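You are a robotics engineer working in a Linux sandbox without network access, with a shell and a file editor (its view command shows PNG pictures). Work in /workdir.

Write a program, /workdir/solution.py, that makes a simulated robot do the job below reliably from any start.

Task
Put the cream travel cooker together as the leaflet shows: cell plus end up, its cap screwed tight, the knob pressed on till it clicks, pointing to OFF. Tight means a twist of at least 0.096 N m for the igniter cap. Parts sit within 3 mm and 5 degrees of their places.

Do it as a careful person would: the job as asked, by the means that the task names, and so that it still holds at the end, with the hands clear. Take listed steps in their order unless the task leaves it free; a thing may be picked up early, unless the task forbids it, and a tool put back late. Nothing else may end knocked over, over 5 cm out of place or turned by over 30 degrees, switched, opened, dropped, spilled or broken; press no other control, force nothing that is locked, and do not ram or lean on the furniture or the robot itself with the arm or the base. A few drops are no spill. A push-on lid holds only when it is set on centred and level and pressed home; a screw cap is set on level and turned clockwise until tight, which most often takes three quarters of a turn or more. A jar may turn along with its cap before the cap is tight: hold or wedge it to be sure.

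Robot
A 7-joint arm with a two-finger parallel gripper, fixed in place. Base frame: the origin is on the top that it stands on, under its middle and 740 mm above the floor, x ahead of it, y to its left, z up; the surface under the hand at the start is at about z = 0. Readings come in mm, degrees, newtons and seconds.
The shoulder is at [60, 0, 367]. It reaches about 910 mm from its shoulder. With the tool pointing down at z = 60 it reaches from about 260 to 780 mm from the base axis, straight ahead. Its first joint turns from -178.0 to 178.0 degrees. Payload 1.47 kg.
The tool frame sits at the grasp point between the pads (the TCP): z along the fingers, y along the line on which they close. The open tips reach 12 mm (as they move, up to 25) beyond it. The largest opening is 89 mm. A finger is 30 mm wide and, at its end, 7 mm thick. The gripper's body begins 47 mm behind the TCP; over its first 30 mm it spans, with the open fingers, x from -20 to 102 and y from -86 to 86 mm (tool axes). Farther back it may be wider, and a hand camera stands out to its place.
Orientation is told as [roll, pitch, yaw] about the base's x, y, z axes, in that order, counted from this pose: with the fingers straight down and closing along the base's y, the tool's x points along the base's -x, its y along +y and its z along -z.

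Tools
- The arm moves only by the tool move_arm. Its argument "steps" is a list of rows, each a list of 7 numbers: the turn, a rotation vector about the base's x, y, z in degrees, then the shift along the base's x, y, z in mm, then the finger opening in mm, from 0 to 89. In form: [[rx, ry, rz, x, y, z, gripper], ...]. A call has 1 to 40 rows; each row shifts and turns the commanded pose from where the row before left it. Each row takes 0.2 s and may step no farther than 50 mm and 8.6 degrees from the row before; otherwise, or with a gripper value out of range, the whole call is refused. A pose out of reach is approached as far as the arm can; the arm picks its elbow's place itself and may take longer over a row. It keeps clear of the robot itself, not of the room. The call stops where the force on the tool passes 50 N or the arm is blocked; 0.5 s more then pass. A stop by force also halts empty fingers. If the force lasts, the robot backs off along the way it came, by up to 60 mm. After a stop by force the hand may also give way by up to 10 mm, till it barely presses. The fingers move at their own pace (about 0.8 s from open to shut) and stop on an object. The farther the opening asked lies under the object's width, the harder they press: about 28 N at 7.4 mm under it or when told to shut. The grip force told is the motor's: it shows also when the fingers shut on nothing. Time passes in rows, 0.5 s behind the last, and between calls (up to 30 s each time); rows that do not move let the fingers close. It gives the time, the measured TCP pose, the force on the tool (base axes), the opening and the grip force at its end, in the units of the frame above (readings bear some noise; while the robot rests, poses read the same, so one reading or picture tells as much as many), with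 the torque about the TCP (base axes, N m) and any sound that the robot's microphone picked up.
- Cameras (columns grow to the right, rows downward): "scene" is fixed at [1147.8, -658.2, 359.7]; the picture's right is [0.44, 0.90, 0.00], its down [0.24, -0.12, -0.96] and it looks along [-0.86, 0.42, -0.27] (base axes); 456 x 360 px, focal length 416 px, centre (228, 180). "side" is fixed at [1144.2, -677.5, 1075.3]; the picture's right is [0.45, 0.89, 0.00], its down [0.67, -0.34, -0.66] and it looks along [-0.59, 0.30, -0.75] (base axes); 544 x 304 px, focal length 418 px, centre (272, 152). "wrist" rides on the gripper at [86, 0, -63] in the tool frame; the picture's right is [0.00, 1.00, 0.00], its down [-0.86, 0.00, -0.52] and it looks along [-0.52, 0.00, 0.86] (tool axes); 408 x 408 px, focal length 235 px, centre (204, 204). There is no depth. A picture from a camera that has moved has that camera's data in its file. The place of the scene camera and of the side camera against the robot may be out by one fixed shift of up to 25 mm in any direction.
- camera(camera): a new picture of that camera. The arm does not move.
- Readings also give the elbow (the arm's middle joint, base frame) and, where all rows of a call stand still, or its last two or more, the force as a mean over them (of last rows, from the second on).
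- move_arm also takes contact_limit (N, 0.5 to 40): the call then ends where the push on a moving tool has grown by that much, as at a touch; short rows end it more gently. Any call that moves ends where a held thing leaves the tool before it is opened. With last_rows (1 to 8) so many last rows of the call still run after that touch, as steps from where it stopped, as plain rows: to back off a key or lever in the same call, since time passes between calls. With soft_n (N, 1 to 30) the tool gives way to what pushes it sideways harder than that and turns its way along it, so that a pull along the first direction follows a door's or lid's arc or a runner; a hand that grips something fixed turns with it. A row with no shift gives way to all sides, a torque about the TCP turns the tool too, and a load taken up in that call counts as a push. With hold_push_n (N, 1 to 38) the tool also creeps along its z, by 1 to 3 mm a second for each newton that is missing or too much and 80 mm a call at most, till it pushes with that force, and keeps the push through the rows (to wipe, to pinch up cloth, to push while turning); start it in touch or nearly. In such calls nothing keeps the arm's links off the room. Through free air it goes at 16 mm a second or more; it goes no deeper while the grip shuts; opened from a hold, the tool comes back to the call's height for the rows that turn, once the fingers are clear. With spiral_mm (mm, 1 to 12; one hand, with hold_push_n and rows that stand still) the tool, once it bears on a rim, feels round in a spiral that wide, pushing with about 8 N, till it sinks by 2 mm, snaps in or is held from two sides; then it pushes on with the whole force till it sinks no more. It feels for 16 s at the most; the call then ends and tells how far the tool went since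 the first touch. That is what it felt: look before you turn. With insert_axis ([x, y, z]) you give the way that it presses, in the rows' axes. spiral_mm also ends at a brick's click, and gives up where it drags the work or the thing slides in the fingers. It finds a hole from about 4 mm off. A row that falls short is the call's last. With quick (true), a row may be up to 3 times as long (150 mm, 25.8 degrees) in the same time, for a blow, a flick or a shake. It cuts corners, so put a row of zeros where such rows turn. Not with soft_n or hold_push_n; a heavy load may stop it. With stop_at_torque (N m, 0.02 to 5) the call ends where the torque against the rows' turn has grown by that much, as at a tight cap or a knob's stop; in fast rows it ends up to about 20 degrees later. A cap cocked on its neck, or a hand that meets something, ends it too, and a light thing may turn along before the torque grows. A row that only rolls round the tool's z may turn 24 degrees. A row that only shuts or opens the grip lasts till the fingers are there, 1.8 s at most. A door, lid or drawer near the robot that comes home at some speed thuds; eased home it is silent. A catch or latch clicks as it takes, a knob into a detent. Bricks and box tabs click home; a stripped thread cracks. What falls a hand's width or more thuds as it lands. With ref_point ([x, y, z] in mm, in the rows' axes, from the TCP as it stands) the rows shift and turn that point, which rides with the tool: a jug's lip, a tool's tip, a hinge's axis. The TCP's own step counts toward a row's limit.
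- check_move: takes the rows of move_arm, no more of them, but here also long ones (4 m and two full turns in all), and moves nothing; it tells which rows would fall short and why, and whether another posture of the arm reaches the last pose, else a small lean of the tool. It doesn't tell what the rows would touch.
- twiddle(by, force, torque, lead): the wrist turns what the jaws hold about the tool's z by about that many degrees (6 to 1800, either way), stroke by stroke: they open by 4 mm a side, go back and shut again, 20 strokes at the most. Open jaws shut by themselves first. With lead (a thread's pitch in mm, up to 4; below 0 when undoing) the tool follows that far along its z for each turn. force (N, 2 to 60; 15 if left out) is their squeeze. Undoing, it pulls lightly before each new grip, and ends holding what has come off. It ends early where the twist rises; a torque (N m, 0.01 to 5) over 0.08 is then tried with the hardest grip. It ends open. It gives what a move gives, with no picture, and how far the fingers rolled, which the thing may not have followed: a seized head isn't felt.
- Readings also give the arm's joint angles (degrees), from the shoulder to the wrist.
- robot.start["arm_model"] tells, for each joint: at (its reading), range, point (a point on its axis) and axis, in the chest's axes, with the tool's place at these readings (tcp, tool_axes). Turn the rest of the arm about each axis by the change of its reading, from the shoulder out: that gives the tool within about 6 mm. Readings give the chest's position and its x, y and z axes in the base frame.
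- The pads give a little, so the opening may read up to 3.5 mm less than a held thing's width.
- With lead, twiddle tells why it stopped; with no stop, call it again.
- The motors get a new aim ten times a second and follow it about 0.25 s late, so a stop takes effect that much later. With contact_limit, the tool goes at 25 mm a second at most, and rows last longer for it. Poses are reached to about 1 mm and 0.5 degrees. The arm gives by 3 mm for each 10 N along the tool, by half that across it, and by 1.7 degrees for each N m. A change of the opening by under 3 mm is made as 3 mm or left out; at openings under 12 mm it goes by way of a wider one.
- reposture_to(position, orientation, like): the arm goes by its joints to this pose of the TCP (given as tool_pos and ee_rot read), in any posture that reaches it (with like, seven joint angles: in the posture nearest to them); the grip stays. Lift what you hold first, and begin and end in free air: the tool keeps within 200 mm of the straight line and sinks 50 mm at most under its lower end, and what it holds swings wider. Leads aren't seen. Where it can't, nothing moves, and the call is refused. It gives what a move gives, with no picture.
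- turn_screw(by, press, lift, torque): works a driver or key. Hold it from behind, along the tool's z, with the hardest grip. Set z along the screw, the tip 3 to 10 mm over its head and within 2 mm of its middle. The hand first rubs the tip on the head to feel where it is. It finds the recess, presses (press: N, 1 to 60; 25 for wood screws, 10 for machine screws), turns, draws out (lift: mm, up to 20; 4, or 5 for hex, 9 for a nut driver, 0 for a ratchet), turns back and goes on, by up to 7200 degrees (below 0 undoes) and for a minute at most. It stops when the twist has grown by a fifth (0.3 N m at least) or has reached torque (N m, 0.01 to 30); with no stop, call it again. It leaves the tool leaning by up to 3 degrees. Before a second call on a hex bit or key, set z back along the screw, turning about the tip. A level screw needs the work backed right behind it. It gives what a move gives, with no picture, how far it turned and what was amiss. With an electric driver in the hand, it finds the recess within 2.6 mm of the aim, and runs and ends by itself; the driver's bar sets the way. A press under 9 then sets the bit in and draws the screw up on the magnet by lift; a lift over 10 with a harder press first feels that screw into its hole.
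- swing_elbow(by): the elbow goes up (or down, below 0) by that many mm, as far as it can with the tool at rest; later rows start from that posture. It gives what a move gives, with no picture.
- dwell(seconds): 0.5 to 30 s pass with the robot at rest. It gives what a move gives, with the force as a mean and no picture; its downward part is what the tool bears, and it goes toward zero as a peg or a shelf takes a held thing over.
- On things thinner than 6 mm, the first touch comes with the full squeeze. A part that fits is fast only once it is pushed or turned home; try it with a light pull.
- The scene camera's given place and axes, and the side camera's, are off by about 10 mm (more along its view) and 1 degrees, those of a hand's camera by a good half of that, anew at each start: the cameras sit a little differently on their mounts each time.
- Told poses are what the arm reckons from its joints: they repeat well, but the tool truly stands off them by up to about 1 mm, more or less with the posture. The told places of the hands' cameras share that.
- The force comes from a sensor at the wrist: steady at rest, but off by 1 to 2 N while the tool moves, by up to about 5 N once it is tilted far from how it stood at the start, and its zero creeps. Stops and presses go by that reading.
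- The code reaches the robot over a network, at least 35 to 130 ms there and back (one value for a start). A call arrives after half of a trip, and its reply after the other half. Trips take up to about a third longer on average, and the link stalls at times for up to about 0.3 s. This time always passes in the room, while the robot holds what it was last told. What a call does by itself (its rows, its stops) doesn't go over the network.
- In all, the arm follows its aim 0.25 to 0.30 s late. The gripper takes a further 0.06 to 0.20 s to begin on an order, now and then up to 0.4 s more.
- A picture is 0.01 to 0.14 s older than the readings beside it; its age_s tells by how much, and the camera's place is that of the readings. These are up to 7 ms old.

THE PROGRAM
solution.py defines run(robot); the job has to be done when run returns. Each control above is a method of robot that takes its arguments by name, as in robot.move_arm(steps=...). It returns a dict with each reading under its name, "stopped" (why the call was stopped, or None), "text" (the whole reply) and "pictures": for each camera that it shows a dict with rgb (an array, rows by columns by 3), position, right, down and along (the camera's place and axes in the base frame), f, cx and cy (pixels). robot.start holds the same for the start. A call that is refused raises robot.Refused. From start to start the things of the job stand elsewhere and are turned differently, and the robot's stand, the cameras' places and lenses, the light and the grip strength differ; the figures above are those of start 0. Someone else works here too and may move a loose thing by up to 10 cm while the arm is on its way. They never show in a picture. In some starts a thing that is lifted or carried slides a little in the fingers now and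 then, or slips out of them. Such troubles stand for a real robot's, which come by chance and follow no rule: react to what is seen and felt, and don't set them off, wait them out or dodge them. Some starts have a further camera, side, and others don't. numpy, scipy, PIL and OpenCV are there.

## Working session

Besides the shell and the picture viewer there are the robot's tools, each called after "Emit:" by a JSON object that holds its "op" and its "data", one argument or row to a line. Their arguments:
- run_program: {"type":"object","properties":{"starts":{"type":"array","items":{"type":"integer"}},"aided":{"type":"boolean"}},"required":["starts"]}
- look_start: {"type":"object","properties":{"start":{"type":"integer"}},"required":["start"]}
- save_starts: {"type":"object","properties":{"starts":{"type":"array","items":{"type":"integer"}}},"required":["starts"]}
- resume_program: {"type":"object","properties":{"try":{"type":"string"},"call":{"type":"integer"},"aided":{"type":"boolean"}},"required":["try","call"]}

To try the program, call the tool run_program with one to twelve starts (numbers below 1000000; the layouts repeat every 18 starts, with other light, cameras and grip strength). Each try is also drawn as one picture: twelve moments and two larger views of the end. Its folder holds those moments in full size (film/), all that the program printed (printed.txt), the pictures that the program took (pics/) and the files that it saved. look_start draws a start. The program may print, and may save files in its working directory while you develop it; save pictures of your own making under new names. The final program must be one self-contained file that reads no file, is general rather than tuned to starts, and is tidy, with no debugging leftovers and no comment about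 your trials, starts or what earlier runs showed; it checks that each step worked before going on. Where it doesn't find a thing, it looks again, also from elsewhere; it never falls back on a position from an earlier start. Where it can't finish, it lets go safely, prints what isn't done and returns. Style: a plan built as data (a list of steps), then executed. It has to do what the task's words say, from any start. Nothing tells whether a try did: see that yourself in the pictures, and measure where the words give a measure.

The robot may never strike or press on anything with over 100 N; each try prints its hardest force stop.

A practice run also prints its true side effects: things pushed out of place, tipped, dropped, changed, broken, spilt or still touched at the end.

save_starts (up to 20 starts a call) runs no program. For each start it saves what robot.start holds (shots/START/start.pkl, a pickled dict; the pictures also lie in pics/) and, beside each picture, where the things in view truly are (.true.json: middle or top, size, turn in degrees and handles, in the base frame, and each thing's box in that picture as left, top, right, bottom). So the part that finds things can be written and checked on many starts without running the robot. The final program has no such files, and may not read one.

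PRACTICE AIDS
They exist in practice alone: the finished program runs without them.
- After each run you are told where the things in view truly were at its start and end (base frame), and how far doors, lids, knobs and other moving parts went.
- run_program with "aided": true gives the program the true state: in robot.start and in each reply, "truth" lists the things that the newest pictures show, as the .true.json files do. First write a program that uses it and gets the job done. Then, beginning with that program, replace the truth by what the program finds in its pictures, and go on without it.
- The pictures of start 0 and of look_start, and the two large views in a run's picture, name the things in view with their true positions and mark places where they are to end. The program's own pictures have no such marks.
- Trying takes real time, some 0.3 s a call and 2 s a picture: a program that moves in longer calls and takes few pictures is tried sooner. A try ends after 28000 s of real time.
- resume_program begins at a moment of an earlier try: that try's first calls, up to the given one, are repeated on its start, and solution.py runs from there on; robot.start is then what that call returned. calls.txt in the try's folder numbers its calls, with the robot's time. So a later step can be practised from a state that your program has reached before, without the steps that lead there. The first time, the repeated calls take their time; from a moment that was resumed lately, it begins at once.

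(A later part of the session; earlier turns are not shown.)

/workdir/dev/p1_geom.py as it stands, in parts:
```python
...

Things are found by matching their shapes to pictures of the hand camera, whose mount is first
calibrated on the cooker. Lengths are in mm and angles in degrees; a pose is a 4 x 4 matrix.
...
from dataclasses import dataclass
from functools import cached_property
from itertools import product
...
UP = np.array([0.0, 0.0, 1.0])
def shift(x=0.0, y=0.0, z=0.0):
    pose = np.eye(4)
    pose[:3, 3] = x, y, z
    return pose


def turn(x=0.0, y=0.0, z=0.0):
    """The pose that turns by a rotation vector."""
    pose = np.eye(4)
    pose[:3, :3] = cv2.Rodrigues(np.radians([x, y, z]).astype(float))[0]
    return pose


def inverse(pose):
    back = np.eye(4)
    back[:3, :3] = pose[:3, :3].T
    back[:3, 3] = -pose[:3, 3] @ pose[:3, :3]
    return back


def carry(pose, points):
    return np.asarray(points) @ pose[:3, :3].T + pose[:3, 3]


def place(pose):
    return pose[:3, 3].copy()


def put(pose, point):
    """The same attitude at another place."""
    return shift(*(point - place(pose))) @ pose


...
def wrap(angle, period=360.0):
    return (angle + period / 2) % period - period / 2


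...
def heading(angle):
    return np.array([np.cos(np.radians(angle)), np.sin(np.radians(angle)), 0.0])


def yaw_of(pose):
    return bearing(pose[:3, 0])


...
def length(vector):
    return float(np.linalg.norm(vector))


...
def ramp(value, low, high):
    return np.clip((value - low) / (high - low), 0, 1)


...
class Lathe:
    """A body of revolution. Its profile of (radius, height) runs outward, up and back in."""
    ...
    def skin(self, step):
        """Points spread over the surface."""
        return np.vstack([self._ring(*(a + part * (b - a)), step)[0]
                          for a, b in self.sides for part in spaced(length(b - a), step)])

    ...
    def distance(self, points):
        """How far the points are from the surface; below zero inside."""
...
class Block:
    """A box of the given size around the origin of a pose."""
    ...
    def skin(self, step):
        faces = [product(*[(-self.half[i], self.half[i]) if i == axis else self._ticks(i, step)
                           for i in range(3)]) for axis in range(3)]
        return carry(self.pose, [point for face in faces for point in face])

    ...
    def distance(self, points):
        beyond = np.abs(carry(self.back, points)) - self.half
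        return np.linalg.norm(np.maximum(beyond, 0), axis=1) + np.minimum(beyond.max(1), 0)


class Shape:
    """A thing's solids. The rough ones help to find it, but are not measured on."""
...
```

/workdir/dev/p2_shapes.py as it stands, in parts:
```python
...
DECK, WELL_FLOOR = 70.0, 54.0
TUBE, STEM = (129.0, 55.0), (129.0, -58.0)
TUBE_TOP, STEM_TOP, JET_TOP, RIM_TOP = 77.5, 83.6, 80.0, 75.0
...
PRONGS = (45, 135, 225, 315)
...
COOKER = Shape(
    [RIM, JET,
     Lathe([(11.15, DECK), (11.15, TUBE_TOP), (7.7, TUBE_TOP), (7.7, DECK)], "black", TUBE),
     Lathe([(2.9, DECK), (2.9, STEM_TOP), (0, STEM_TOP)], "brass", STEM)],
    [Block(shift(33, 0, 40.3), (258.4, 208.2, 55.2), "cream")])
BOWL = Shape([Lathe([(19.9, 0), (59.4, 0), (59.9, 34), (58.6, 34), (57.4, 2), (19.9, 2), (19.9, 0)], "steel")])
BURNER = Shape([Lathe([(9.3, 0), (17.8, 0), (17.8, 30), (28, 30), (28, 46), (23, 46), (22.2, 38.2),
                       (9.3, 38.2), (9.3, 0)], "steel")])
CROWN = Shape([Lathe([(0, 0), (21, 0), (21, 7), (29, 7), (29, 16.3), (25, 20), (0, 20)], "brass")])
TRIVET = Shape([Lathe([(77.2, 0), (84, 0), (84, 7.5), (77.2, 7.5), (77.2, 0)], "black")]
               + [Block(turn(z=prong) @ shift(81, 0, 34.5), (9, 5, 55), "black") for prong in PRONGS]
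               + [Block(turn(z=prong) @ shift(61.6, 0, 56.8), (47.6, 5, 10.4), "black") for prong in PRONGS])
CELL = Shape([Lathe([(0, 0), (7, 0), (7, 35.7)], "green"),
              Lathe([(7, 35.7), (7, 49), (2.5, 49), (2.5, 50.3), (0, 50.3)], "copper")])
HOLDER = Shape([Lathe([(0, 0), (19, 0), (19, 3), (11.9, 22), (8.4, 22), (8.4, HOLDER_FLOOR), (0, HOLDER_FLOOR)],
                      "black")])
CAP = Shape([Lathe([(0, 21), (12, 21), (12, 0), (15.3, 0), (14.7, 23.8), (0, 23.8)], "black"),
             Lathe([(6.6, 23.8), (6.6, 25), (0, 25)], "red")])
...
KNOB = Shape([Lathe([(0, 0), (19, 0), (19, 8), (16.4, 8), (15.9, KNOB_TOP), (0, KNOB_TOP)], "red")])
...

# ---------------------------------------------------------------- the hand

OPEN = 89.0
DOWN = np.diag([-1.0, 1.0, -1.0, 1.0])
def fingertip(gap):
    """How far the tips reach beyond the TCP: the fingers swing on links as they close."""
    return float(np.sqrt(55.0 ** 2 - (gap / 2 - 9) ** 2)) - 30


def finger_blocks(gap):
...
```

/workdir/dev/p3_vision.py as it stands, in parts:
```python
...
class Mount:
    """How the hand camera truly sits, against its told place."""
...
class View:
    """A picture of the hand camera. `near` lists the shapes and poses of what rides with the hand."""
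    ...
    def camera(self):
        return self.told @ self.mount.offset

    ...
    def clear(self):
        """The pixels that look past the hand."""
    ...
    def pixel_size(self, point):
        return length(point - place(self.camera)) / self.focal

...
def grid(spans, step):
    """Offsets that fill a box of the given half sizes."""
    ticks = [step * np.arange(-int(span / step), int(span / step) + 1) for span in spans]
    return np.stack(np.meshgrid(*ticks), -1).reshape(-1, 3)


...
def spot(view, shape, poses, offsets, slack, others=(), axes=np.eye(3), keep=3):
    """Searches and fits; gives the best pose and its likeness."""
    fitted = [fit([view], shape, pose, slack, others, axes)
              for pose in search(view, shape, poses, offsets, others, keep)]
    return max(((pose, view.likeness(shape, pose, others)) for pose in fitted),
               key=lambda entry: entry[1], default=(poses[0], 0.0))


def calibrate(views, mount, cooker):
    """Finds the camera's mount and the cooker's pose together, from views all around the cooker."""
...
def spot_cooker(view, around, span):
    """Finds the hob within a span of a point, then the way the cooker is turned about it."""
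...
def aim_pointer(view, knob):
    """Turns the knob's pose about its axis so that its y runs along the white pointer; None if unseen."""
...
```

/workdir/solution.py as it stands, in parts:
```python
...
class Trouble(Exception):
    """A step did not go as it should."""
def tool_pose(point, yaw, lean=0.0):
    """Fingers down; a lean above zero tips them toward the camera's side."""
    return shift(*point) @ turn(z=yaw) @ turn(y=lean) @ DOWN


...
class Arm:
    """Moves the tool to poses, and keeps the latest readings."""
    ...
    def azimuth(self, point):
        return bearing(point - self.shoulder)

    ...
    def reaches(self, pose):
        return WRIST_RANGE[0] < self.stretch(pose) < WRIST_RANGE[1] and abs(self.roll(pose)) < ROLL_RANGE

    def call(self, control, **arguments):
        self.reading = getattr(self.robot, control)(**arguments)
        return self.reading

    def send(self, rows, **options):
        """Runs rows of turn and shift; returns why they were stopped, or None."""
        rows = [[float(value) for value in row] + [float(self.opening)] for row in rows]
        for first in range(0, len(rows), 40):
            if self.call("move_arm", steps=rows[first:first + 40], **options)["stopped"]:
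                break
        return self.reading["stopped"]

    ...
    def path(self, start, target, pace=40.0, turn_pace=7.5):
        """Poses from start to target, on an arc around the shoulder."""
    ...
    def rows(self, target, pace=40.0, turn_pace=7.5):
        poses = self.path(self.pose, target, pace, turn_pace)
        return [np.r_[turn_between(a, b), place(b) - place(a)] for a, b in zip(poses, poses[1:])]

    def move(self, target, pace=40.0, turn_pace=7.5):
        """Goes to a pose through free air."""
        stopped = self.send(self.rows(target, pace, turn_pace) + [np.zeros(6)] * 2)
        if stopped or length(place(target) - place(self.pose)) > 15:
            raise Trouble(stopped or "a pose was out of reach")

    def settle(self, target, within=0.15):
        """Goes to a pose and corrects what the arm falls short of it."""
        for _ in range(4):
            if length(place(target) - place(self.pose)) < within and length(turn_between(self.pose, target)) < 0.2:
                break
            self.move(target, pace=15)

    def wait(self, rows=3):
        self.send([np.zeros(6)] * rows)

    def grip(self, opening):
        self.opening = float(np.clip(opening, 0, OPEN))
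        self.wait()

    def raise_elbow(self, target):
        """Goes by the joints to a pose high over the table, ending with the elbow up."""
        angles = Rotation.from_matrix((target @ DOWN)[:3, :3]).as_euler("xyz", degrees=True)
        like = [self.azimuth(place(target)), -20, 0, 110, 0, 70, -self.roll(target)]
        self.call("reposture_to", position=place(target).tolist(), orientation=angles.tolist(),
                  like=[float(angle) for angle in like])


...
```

View /tmp/a.png

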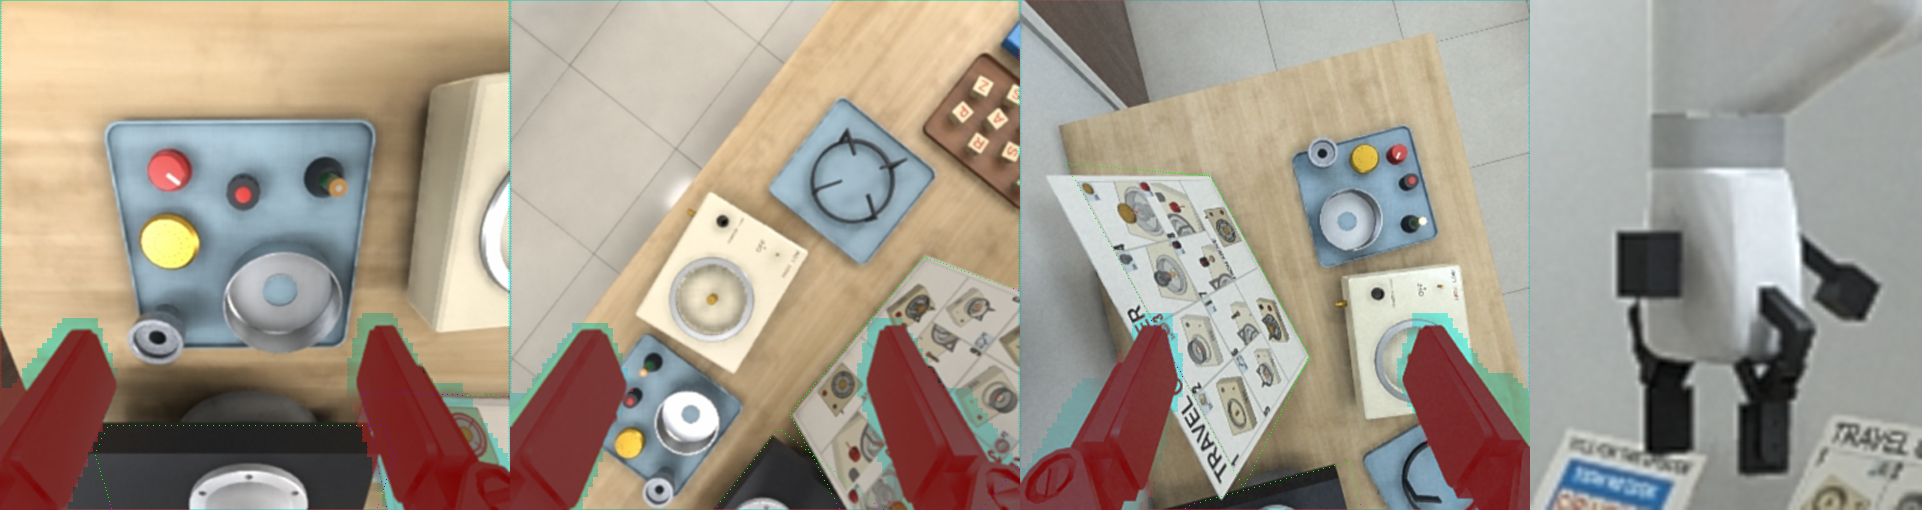

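```bash
cd /workdir; python3 - <<'E'
p='/workdir/dev/p2_shapes.py';s=open(p).read()
a=s.index('HOLDER = Shape');b=s.index('CAP = Shape')
s=s[:a]+'''HOLDER = Shape([Lathe([(0, -4), (19, -4), (19, -1), (11.9, 18), (8.4, 18), (8.4, 0), (0, 0)], "black")])
CELL_IN_HOLDER = Shape(CELL.solids + HOLDER.solids)
'''+s[b:]
s=s.replace('''
# ---------------------------------------------------------------- the hand
''','''STAND = Shape([Block(shift(-35, 0, 50), (340, 350, 100), "black"),
               Lathe([(0, 100), (65, 100), (65, 420), (0, 420)], "paper", (60, 0))])

# ---------------------------------------------------------------- the hand
''')
s+='''PALM = Shape([Block(shift(0, 0, -77), (40, 172, 60), "black"), Block(shift(0, 0, -125), (80, 110, 130), "paper"),
              Block(shift(70, 0, -77), (70, 40, 60), "black"), Block(shift(-58, 0, -115), (40, 40, 50), "black")])


@cache
def fingers(gap):
    return Shape(finger_blocks(gap))


@cache
def hand_points(gap):
    return np.vstack([block.skin(8) for block in finger_blocks(gap)[::3]]
                     + [block.skin(18) for block in finger_blocks(gap) + PALM.solids])


'''
open(p,'w').write(s)
p='/workdir/dev/p1_geom.py';s=open(p).read();s=s.replace("import cached_property","import cache, cached_property");open(p,'w').write(s)
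E
cat > dev/p5_job.py <<'E'
# ---------------------------------------------------------------- the parts

@dataclass(frozen=True, eq=False)
class Part:
    name: str
    shape: Shape
    seat: tuple
    entry: float
    grips: tuple
    reach: float
    width: float
    period: float = 0.0


def around_axis(height):
    return tuple(((0, 0, height), yaw) for yaw in range(0, 360, 10))


PARTS = {part.name: part for part in (
    Part("bowl", BOWL, (0, 0, WELL_FLOOR), JET_TOP,
         tuple((tuple(59.2 * heading(at) + 28.5 * UP), at + side) for at in range(0, 360, 15) for side in (-90, 90)),
         5.5, 2),
    Part("burner", BURNER, (0, 0, WELL_FLOOR), JET_TOP, around_axis(38), 9, 56),
    Part("crown", CROWN, (0, 0, 93), 100, around_axis(12), 4, 58),
    Part("trivet", TRIVET, (0, 0, DECK), RIM_TOP,
         tuple((tuple(68 * heading(at) + 57 * UP), at + side) for at in PRONGS for side in (0, 180)), 18, 5, 90),
    Part("cell", CELL, (*TUBE, 38), TUBE_TOP, around_axis(45), 5, 14),
    Part("cap", CAP, (*TUBE, DECK), 89, around_axis(14), 8, 30),
    Part("knob", KNOB, (*STEM, DECK), STEM_TOP, around_axis(15), 6, 32, 360),
)}

FLAT = (9, 9, FIXED, FIXED, FIXED, 5)
STANDING = (9, 9, 1.5, FIXED, FIXED, 5)
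IN_HAND = (3, 0.3, 3, 1, 5, 2)


class Job:
    def __init__(self, robot):
        self.robot, self.arm, self.mount = robot, Arm(robot), Mount()
        self.cooker = None
        self.loose, self.seated, self.scenery = {}, {}, {"stand": (STAND, np.eye(4))}
        self.held = self.hold = self.sighted = None

    def look(self, past_held=False):
        near = [(fingers(round(self.arm.gap)), self.arm.pose)]
        return View(self.robot.camera(camera="wrist")["pictures"]["wrist"], self.mount, near)

    def things(self, but=None):
        found = list(self.scenery.values()) + [(COOKER, self.cooker)] * (self.cooker is not None and but != "cooker")
        found += [(part.shape, pose) for part, pose in self.loose.items() if part is not but]
        return found + [(part.shape, self.cooker @ pose) for part, pose in self.seated.items() if part is not but]

    def room(self, points, but=None):
        least = 60.0
        for shape, pose in self.things(but):
            local = carry(inverse(pose), points)
            local = local[np.linalg.norm(local - shape.middle, axis=1) < shape.radius + least]
            if len(local):
                least = min(least, shape.distance(local).min())
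        return least

    def travel(self, target):
        arm, start = self.arm, self.arm.pose
        body = hand_points(round(arm.gap))
        if self.held:
            body = np.vstack([body, carry(self.hold, self.held.shape.cloud[::3])])
        for height in np.arange(max(start[2, 3], target[2, 3]), 600, 15):
            ends = [shift(z=height - pose[2, 3]) @ pose for pose in (start, target)]
            if all(self.room(carry(pose, body)) > 15 for pose in arm.path(*ends, 25, 15)):
                break
        if height - start[2, 3] > 1:
            arm.move(ends[0], 25)
        arm.move(ends[1], 30)
        if height - target[2, 3] > 1:
            arm.move(target, 25)

    def overhead(self, point, height):
        pose = tool_pose((0, 0, 0), self.arm.azimuth(point) + 180, 31)
        out = np.clip(length((point - self.arm.shoulder)[:2]), 480, 720)
        eye = self.arm.shoulder * [1, 1, 0] + out * heading(self.arm.azimuth(point)) + height * UP
        return put(pose, eye - carry(pose, (86, 0, -63)))

    def survey(self):
        arm = self.arm
        arm.move(shift(z=420 - arm.pose[2, 3]) @ arm.pose)
        arm.raise_elbow(self.overhead(place(arm.pose), 600))
        arm.wait()
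        for attempt in range(3):
            view = self.look()
            cooker, likeness = spot_cooker(view, place(view.camera), 450)
            if likeness < 0.3:
                arm.move(self.overhead(arm.shoulder + heading(-40), 600))
                continue
            middle = carry(cooker, (33, 0, 0))
            views = []
            for aside, height, roll in ((70, 250, 0), (0, 150, -45), (0, 150, -135), (0, 150, 45), (0, 150, 135), (-70, 250, 90)):
                az = arm.azimuth(middle)
                arm.move(tool_pose(middle + aside * heading(az) + height * UP, az + 180 + roll))
                views.append(self.look())
            self.mount.offset = np.eye(4)
            cooker = calibrate(views, self.mount, cooker)
            arm.move(self.overhead(middle, 600))
            if min(view.likeness(COOKER, cooker) for view in views) > 0.4:
                break
            self.mount.offset = np.eye(4)
        self.cooker = cooker
        note("cooker", cooker); note("mount", self.mount.offset)
        view = self.look()
        offsets = grid((480, 480, 0), 2 * view.pixel_size(middle))
        for name, yaws in (("bowl", [0]), ("trivet", range(0, 90, 5))):
            part = PARTS[name]
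            self.loose[part], q = spot(view, part.shape, [shift(*middle[:2], 4) @ turn(z=y) for y in yaws], offsets, FLAT)
        bowl = place(self.loose[PARTS["bowl"]])
        arm.move(tool_pose(bowl + 40 * heading(arm.azimuth(bowl)) + 250 * UP, arm.azimuth(bowl) + 180))
        view = self.look()
        offsets = grid((220, 220, 0), 2 * view.pixel_size(bowl))
        for name in ("bowl", "burner", "crown", "cell", "cap", "knob"):
            part = PARTS[name]
            self.loose[part], q = spot(view, self.guise(part), [shift(*bowl[:2], 8 if name == "cell" else 4)], offsets, FLAT)
            note(name, self.loose[part], q)
        self.scenery["holder"] = HOLDER, self.loose[PARTS["cell"]]

    def guise(self, part):
        return CELL_IN_HOLDER if part.shape is CELL else part.shape

    def goals(self, part):
        return [self.cooker @ shift(*part.seat) @ turn(z=yaw) for yaw in np.arange(0, 360, part.period or 15)]

    def strain(self, pose, rise):
        if not (self.arm.reaches(pose) and self.arm.reaches(shift(z=rise) @ pose)):
            return np.inf
        return (self.arm.roll(pose) / 90) ** 2

    def crowding(self, pose, gap, part):
        points = carry(pose, hand_points(round(gap)))
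        return 20 * float(ramp(self.room(points, but=part), 12, -4)) ** 2

    def plan_grasp(self, part):
        pose, options = self.loose[part], []
        for (point, yaw), lean in product(part.grips, (0, -8, 8, -15, 15, -22, 22, -30, 30)):
            grasp = pose @ tool_pose(point, yaw, lean) @ shift(z=part.reach - fingertip(part.width))
            cost = self.strain(grasp, 100) + abs(lean) / 3
            if cost < np.inf:
                ends = [goal @ inverse(pose) @ grasp for goal in self.goals(part)]
                options += [(cost + self.strain(end, 70), grasp, end) for end in ends]
        best = (np.inf, None, None)
        for cost, grasp, end in sorted(options, key=lambda option: option[0])[:400]:
            if cost >= best[0]:
                break
            cost += self.crowding(grasp, part.width + 18, part) + self.crowding(shift(z=8) @ end, part.width + 14, part)
            if cost < best[0]:
                best = cost, grasp, end
        if best[1] is None:
            raise Trouble(f"the {part.name} is out of reach")
        note("grasp", best[1], best[0], self.arm.roll(best[1]), self.arm.roll(best[2]))
        return best[1:]

    def sight(self, part, view, span):
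        pose = self.loose[part]
        offsets = grid((span, span, 0), 2 * view.pixel_size(carry(pose, part.shape.middle)))
        seen, likeness = spot(view, self.guise(part), [pose], offsets, FLAT)
        if not part.period or part.shape is KNOB:
            seen = put(pose, place(seen))
        note(part.name, seen, likeness)
        if likeness < 0.3:
            raise Trouble("not there")
        return seen

    def fetch(self, part):
        arm = self.arm
        grasp, end = self.plan_grasp(part)
        arm.opening = OPEN
        self.travel(shift(z=95) @ grasp)
        views = [self.look()]
        self.loose[part] = self.sight(part, views[0], 110)
        if part.shape is KNOB:
            self.loose[part] = aim_pointer(views[0], self.loose[part])
        grasp, self.end = self.plan_grasp(part)
        self.travel(shift(z=50) @ grasp)
        views.append(self.look())
        before = self.loose[part]
        pose = fit(views, self.guise(part), self.sight(part, views[1], 8), STANDING)
        if not part.period:
            pose = put(before, place(pose))
        if part.shape is KNOB:
            pose = aim_pointer(views[1], pose)
        note(part.name, pose)
        grasp = pose @ inverse(before) @ grasp
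        arm.opening = part.width + 18
        arm.move(shift(z=30) @ grasp, 15)
        arm.send(arm.rows(grasp, 5), contact_limit=6)
        arm.settle(grasp, 0.3)
        arm.grip(0)
        view = self.look()
        seen = fit([view], self.guise(part), pose, FLAT)
        seen = put(pose, place(seen)) if part.shape is not TRIVET else seen
        note("hold expected", inverse(arm.pose) @ pose)
        self.held, self.hold = part, inverse(arm.pose) @ seen
        note("hold seen", self.hold, view.likeness(part.shape, seen))
        del self.loose[part]
        self.sighted = self.hold
        self.in_hand(view)
        arm.move(shift(z=35) @ arm.pose, 8)
        self.in_hand(self.look())

    def in_hand(self, view):
        tool = self.arm.pose
        seen = fit([view], self.held.shape, tool @ self.sighted, IN_HAND, axes=tool[:3, :3])
        self.sighted = inverse(tool) @ seen
        note("in hand", self.sighted, view.likeness(self.held.shape, seen))
        note(self.held.name, seen)
        others = self.things("cooker") + [(self.held.shape, seen)]
        note("cooker", fit([view], COOKER, self.cooker, (2, 2, FIXED, FIXED, FIXED, 0.1), others), view.likeness(COOKER, self.cooker, others))

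    def height(self, part):
        return (self.arm.pose @ self.hold)[2, 3]

    def install(self, part):
        arm = self.arm
        self.fetch(part)
        goal = self.cooker @ shift(*part.seat)
        now = self.end @ self.hold
        goal = min(self.goals(part), key=lambda g: abs(wrap(yaw_of(g) - yaw_of(now))))
        end = goal @ inverse(self.hold)
        lead = part.entry - part.seat[2]
        self.travel(shift(z=lead + 30) @ end)
        self.in_hand(self.look())
        arm.settle(shift(z=lead + 4) @ end)
        self.in_hand(self.look())
        arm.send(arm.rows(shift(z=-4) @ end, 1.5), contact_limit=4)
        note("height", arm.pose @ self.hold)
        self.in_hand(self.look())
        if part.shape is CAP:
            arm.call("twiddle", by=720, force=20, torque=0.12, lead=2)
        if part.shape is KNOB:
            arm.send([np.zeros(6)] * 10, hold_push_n=25)
            note("height", arm.pose @ self.hold)
        arm.grip(part.width + 14)
        self.held = None
        self.seated[part] = inverse(self.cooker) @ goal
        arm.move(shift(z=60) @ arm.pose, 12)
        arm.grip(OPEN)
        view = self.look()
        seen = fit([view], part.shape, goal, (3, 3, 3, 3, 3, 3), self.things(part))
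        note(part.name, seen, view.likeness(part.shape, seen, self.things(part)))
        note("seated", inverse(self.cooker) @ seen)


def run(robot):
    job = Job(robot)
    job.survey()
    for part in PARTS.values():
        job.install(part)
E
cat > dev/debug.py <<'E'


import pickle as _pk, time as _time
_NAMES = dict(bowl='steel spill bowl', burner='grey burner', crown='brass flame crown', trivet='black trivet', cell='igniter cell', cap='igniter cap', knob='red gas knob', cooker='cream travel cooker', leaflet='cooker leaflet')
_MID = dict(bowl=(0, 0, 17), burner=(0, 0, 23), crown=(0, 0, 10), trivet=(0, 0, 31), cell=(0, 0, 25), cap=(0, 0, 12), knob=(0, 0, 11), cooker=(33, 11, 42), leaflet=(0, 96, 133))
_T = {}; _LOG = []
def _log(s): _LOG.append(s)
def _f(v, n=1): return '[' + ' '.join('%.*f' % (n, x) for x in v) + ']'
def note(name, pose=None, *more):
    s = '   # %s' % name
    if pose is not None: s += ' %s yaw %.1f zax %s' % (_f(place(pose)), yaw_of(pose), _f(np.degrees(np.arcsin(np.clip(pose[:2, 2], -1, 1)))))
    s += ' ' + ' '.join('%.2f' % m if not isinstance(m, str) else m for m in more)
    t = _T.get(_NAMES.get(name))
    if t and pose is not None: s += '   ERR %s yaw %.1f true tilt %s' % (_f(carry(pose, _MID[name]) - t['centre']), wrap(yaw_of(pose) - t['yaw'], 90 if name == 'trivet' else 360), t['tilt'])
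    _log(s)
_STD = ('time', 'tool_pos', 'ee_rot', 'ft_force', 'wrist_torque', 'finger_gap', 'grasp_force', 'joint angles', 'elbow', 'joints allow', 'chest', 'taken', 'stops so far')
class _Spy:
    def __init__(s, r):
        s._r = r; s.start = r.start; s.Refused = r.Refused; s._n = 0; s._last = r.start
        _T.update({t['name']: t for t in r.start.get('truth', [])})
    def __getattr__(s, k):
        def f(**a):
            s._n += 1; o = getattr(s._r, k)(**a)
            _T.update({t['name']: t for t in o.get('truth') or []})
            if k == 'camera':
                l = s._last; _log('%d pic' % s._n)
                _pk.dump(dict(pic=o['pictures'][a['camera']], truth=dict(_T), tool=(l['tool_pos'], l['ee_rot'], l['finger_gap'])), open('v%03d.pkl' % s._n, 'wb'))
            elif 'tool_pos' in o:
                s._last = o; st = a.pop('steps', None)
                ex = ' | '.join(l for l in o['text'].splitlines() if not l.startswith(_STD) and 'mean' not in l)
                _log('%d t%.0f %s %s%s -> %s %s F%s T%s gap %.1f/%.0f q3,4,7 %s %s' % (s._n, o['time'], k[:7], '%dx%s g%.0f ' % (len(st), _f(np.sum(st, 0)[2:6], 0), st[-1][6]) if st else '', a if a and k != 'reposture_to' else '', _f(o['tool_pos']), _f(o['ee_rot']), _f(o['ft_force']), _f(o['wrist_torque'], 2), o['finger_gap'], o['grasp_force'], _f(np.array(o['joint angles'])[[2, 3, 6]], 0), ('!! ' + ex if ex else '') + (' STOP ' + o['stopped'] if o['stopped'] and o['stopped'] not in ex else '')))
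            else: _log('%d %s %s' % (s._n, k, o['text']))
            return o
        return f
_run = run
def run(robot):
    t0 = _time.time(); _LOG.clear(); _T.clear()
    try: _run(_Spy(robot))
    finally:
        _log('real %.0f s, cpu %.0f s' % (_time.time() - t0, _time.process_time())); open('log.txt', 'w').write('\n'.join(_LOG) + '\n')
E
cat > dev/build.sh <<'E'
cd /workdir; cat dev/p[0-9]_*.py dev/debug.py > solution.py; python3 -c "import solution"; rm -rf __pycache__
E
sh dev/build.sh
```

```text
(no output)
```

Emit:
{"op": "run_program", "data": {
  "starts": [10],
  "aided": true
}}

```text
start 10: the program ran to its end; ended at 358 s after 230 calls; force stops 0; side effects: none; picture: runs/010_start10/film.png
truly, at the start (base frame, mm): cream travel cooker middle [324.0, -397.0, 42.0], turned 94.0 degrees; steel spill bowl middle [273.0, -155.0, 21.0], turned 91.0 degrees; grey burner middle [225.0, -38.0, 27.0], turned 91.0 degrees; brass flame crown middle [334.0, -42.0, 14.0], turned 91.0 degrees; black trivet middle [301.0, -699.0, 35.0], turned 108.0 degrees; igniter cell middle [397.0, -190.0, 33.0], turned 91.0 degrees; igniter cap middle [418.0, -111.0, 16.0], turned -138.0 degrees; red gas knob middle [416.0, -41.0, 15.0], turned 96.0 degrees; cell holder middle [397.0, -190.0, 15.0], turned 91.0 degrees; cooker leaflet middle [3.0, -350.0, 133.0], turned 76.0 degrees; second draining tray middle [320.0, -114.0, 6.0], turned 91.0 degrees
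truly, at the end (base frame, mm): cream travel cooker middle [324.0, -397.0, 42.0], turned 94.0 degrees; steel spill bowl middle [336.0, -430.0, 71.0], turned 63.0 degrees; grey burner middle [337.0, -429.0, 77.0], turned 53.0 degrees; brass flame crown middle [338.0, -428.0, 103.0], turned 50.0 degrees; black trivet middle [337.0, -428.0, 101.0], turned 94.0 degrees; igniter cell middle [273.0, -303.0, 65.0], turned 66.0 degrees; igniter cap middle [354.0, -128.0, 16.0], turned -144.0 degrees; red gas knob middle [386.0, -297.0, 84.0], turned 97.0 degrees; cell holder middle [385.0, -214.0, 15.0], turned 89.0 degrees; second draining tray middle [312.0, -133.0, 6.0], turned 89.0 degrees; cooker leaflet middle [3.0, -350.0, 133.0], turned 76.0 degrees; first draining tray middle [301.0, -698.0, 6.0], turned 96.0 degrees
```

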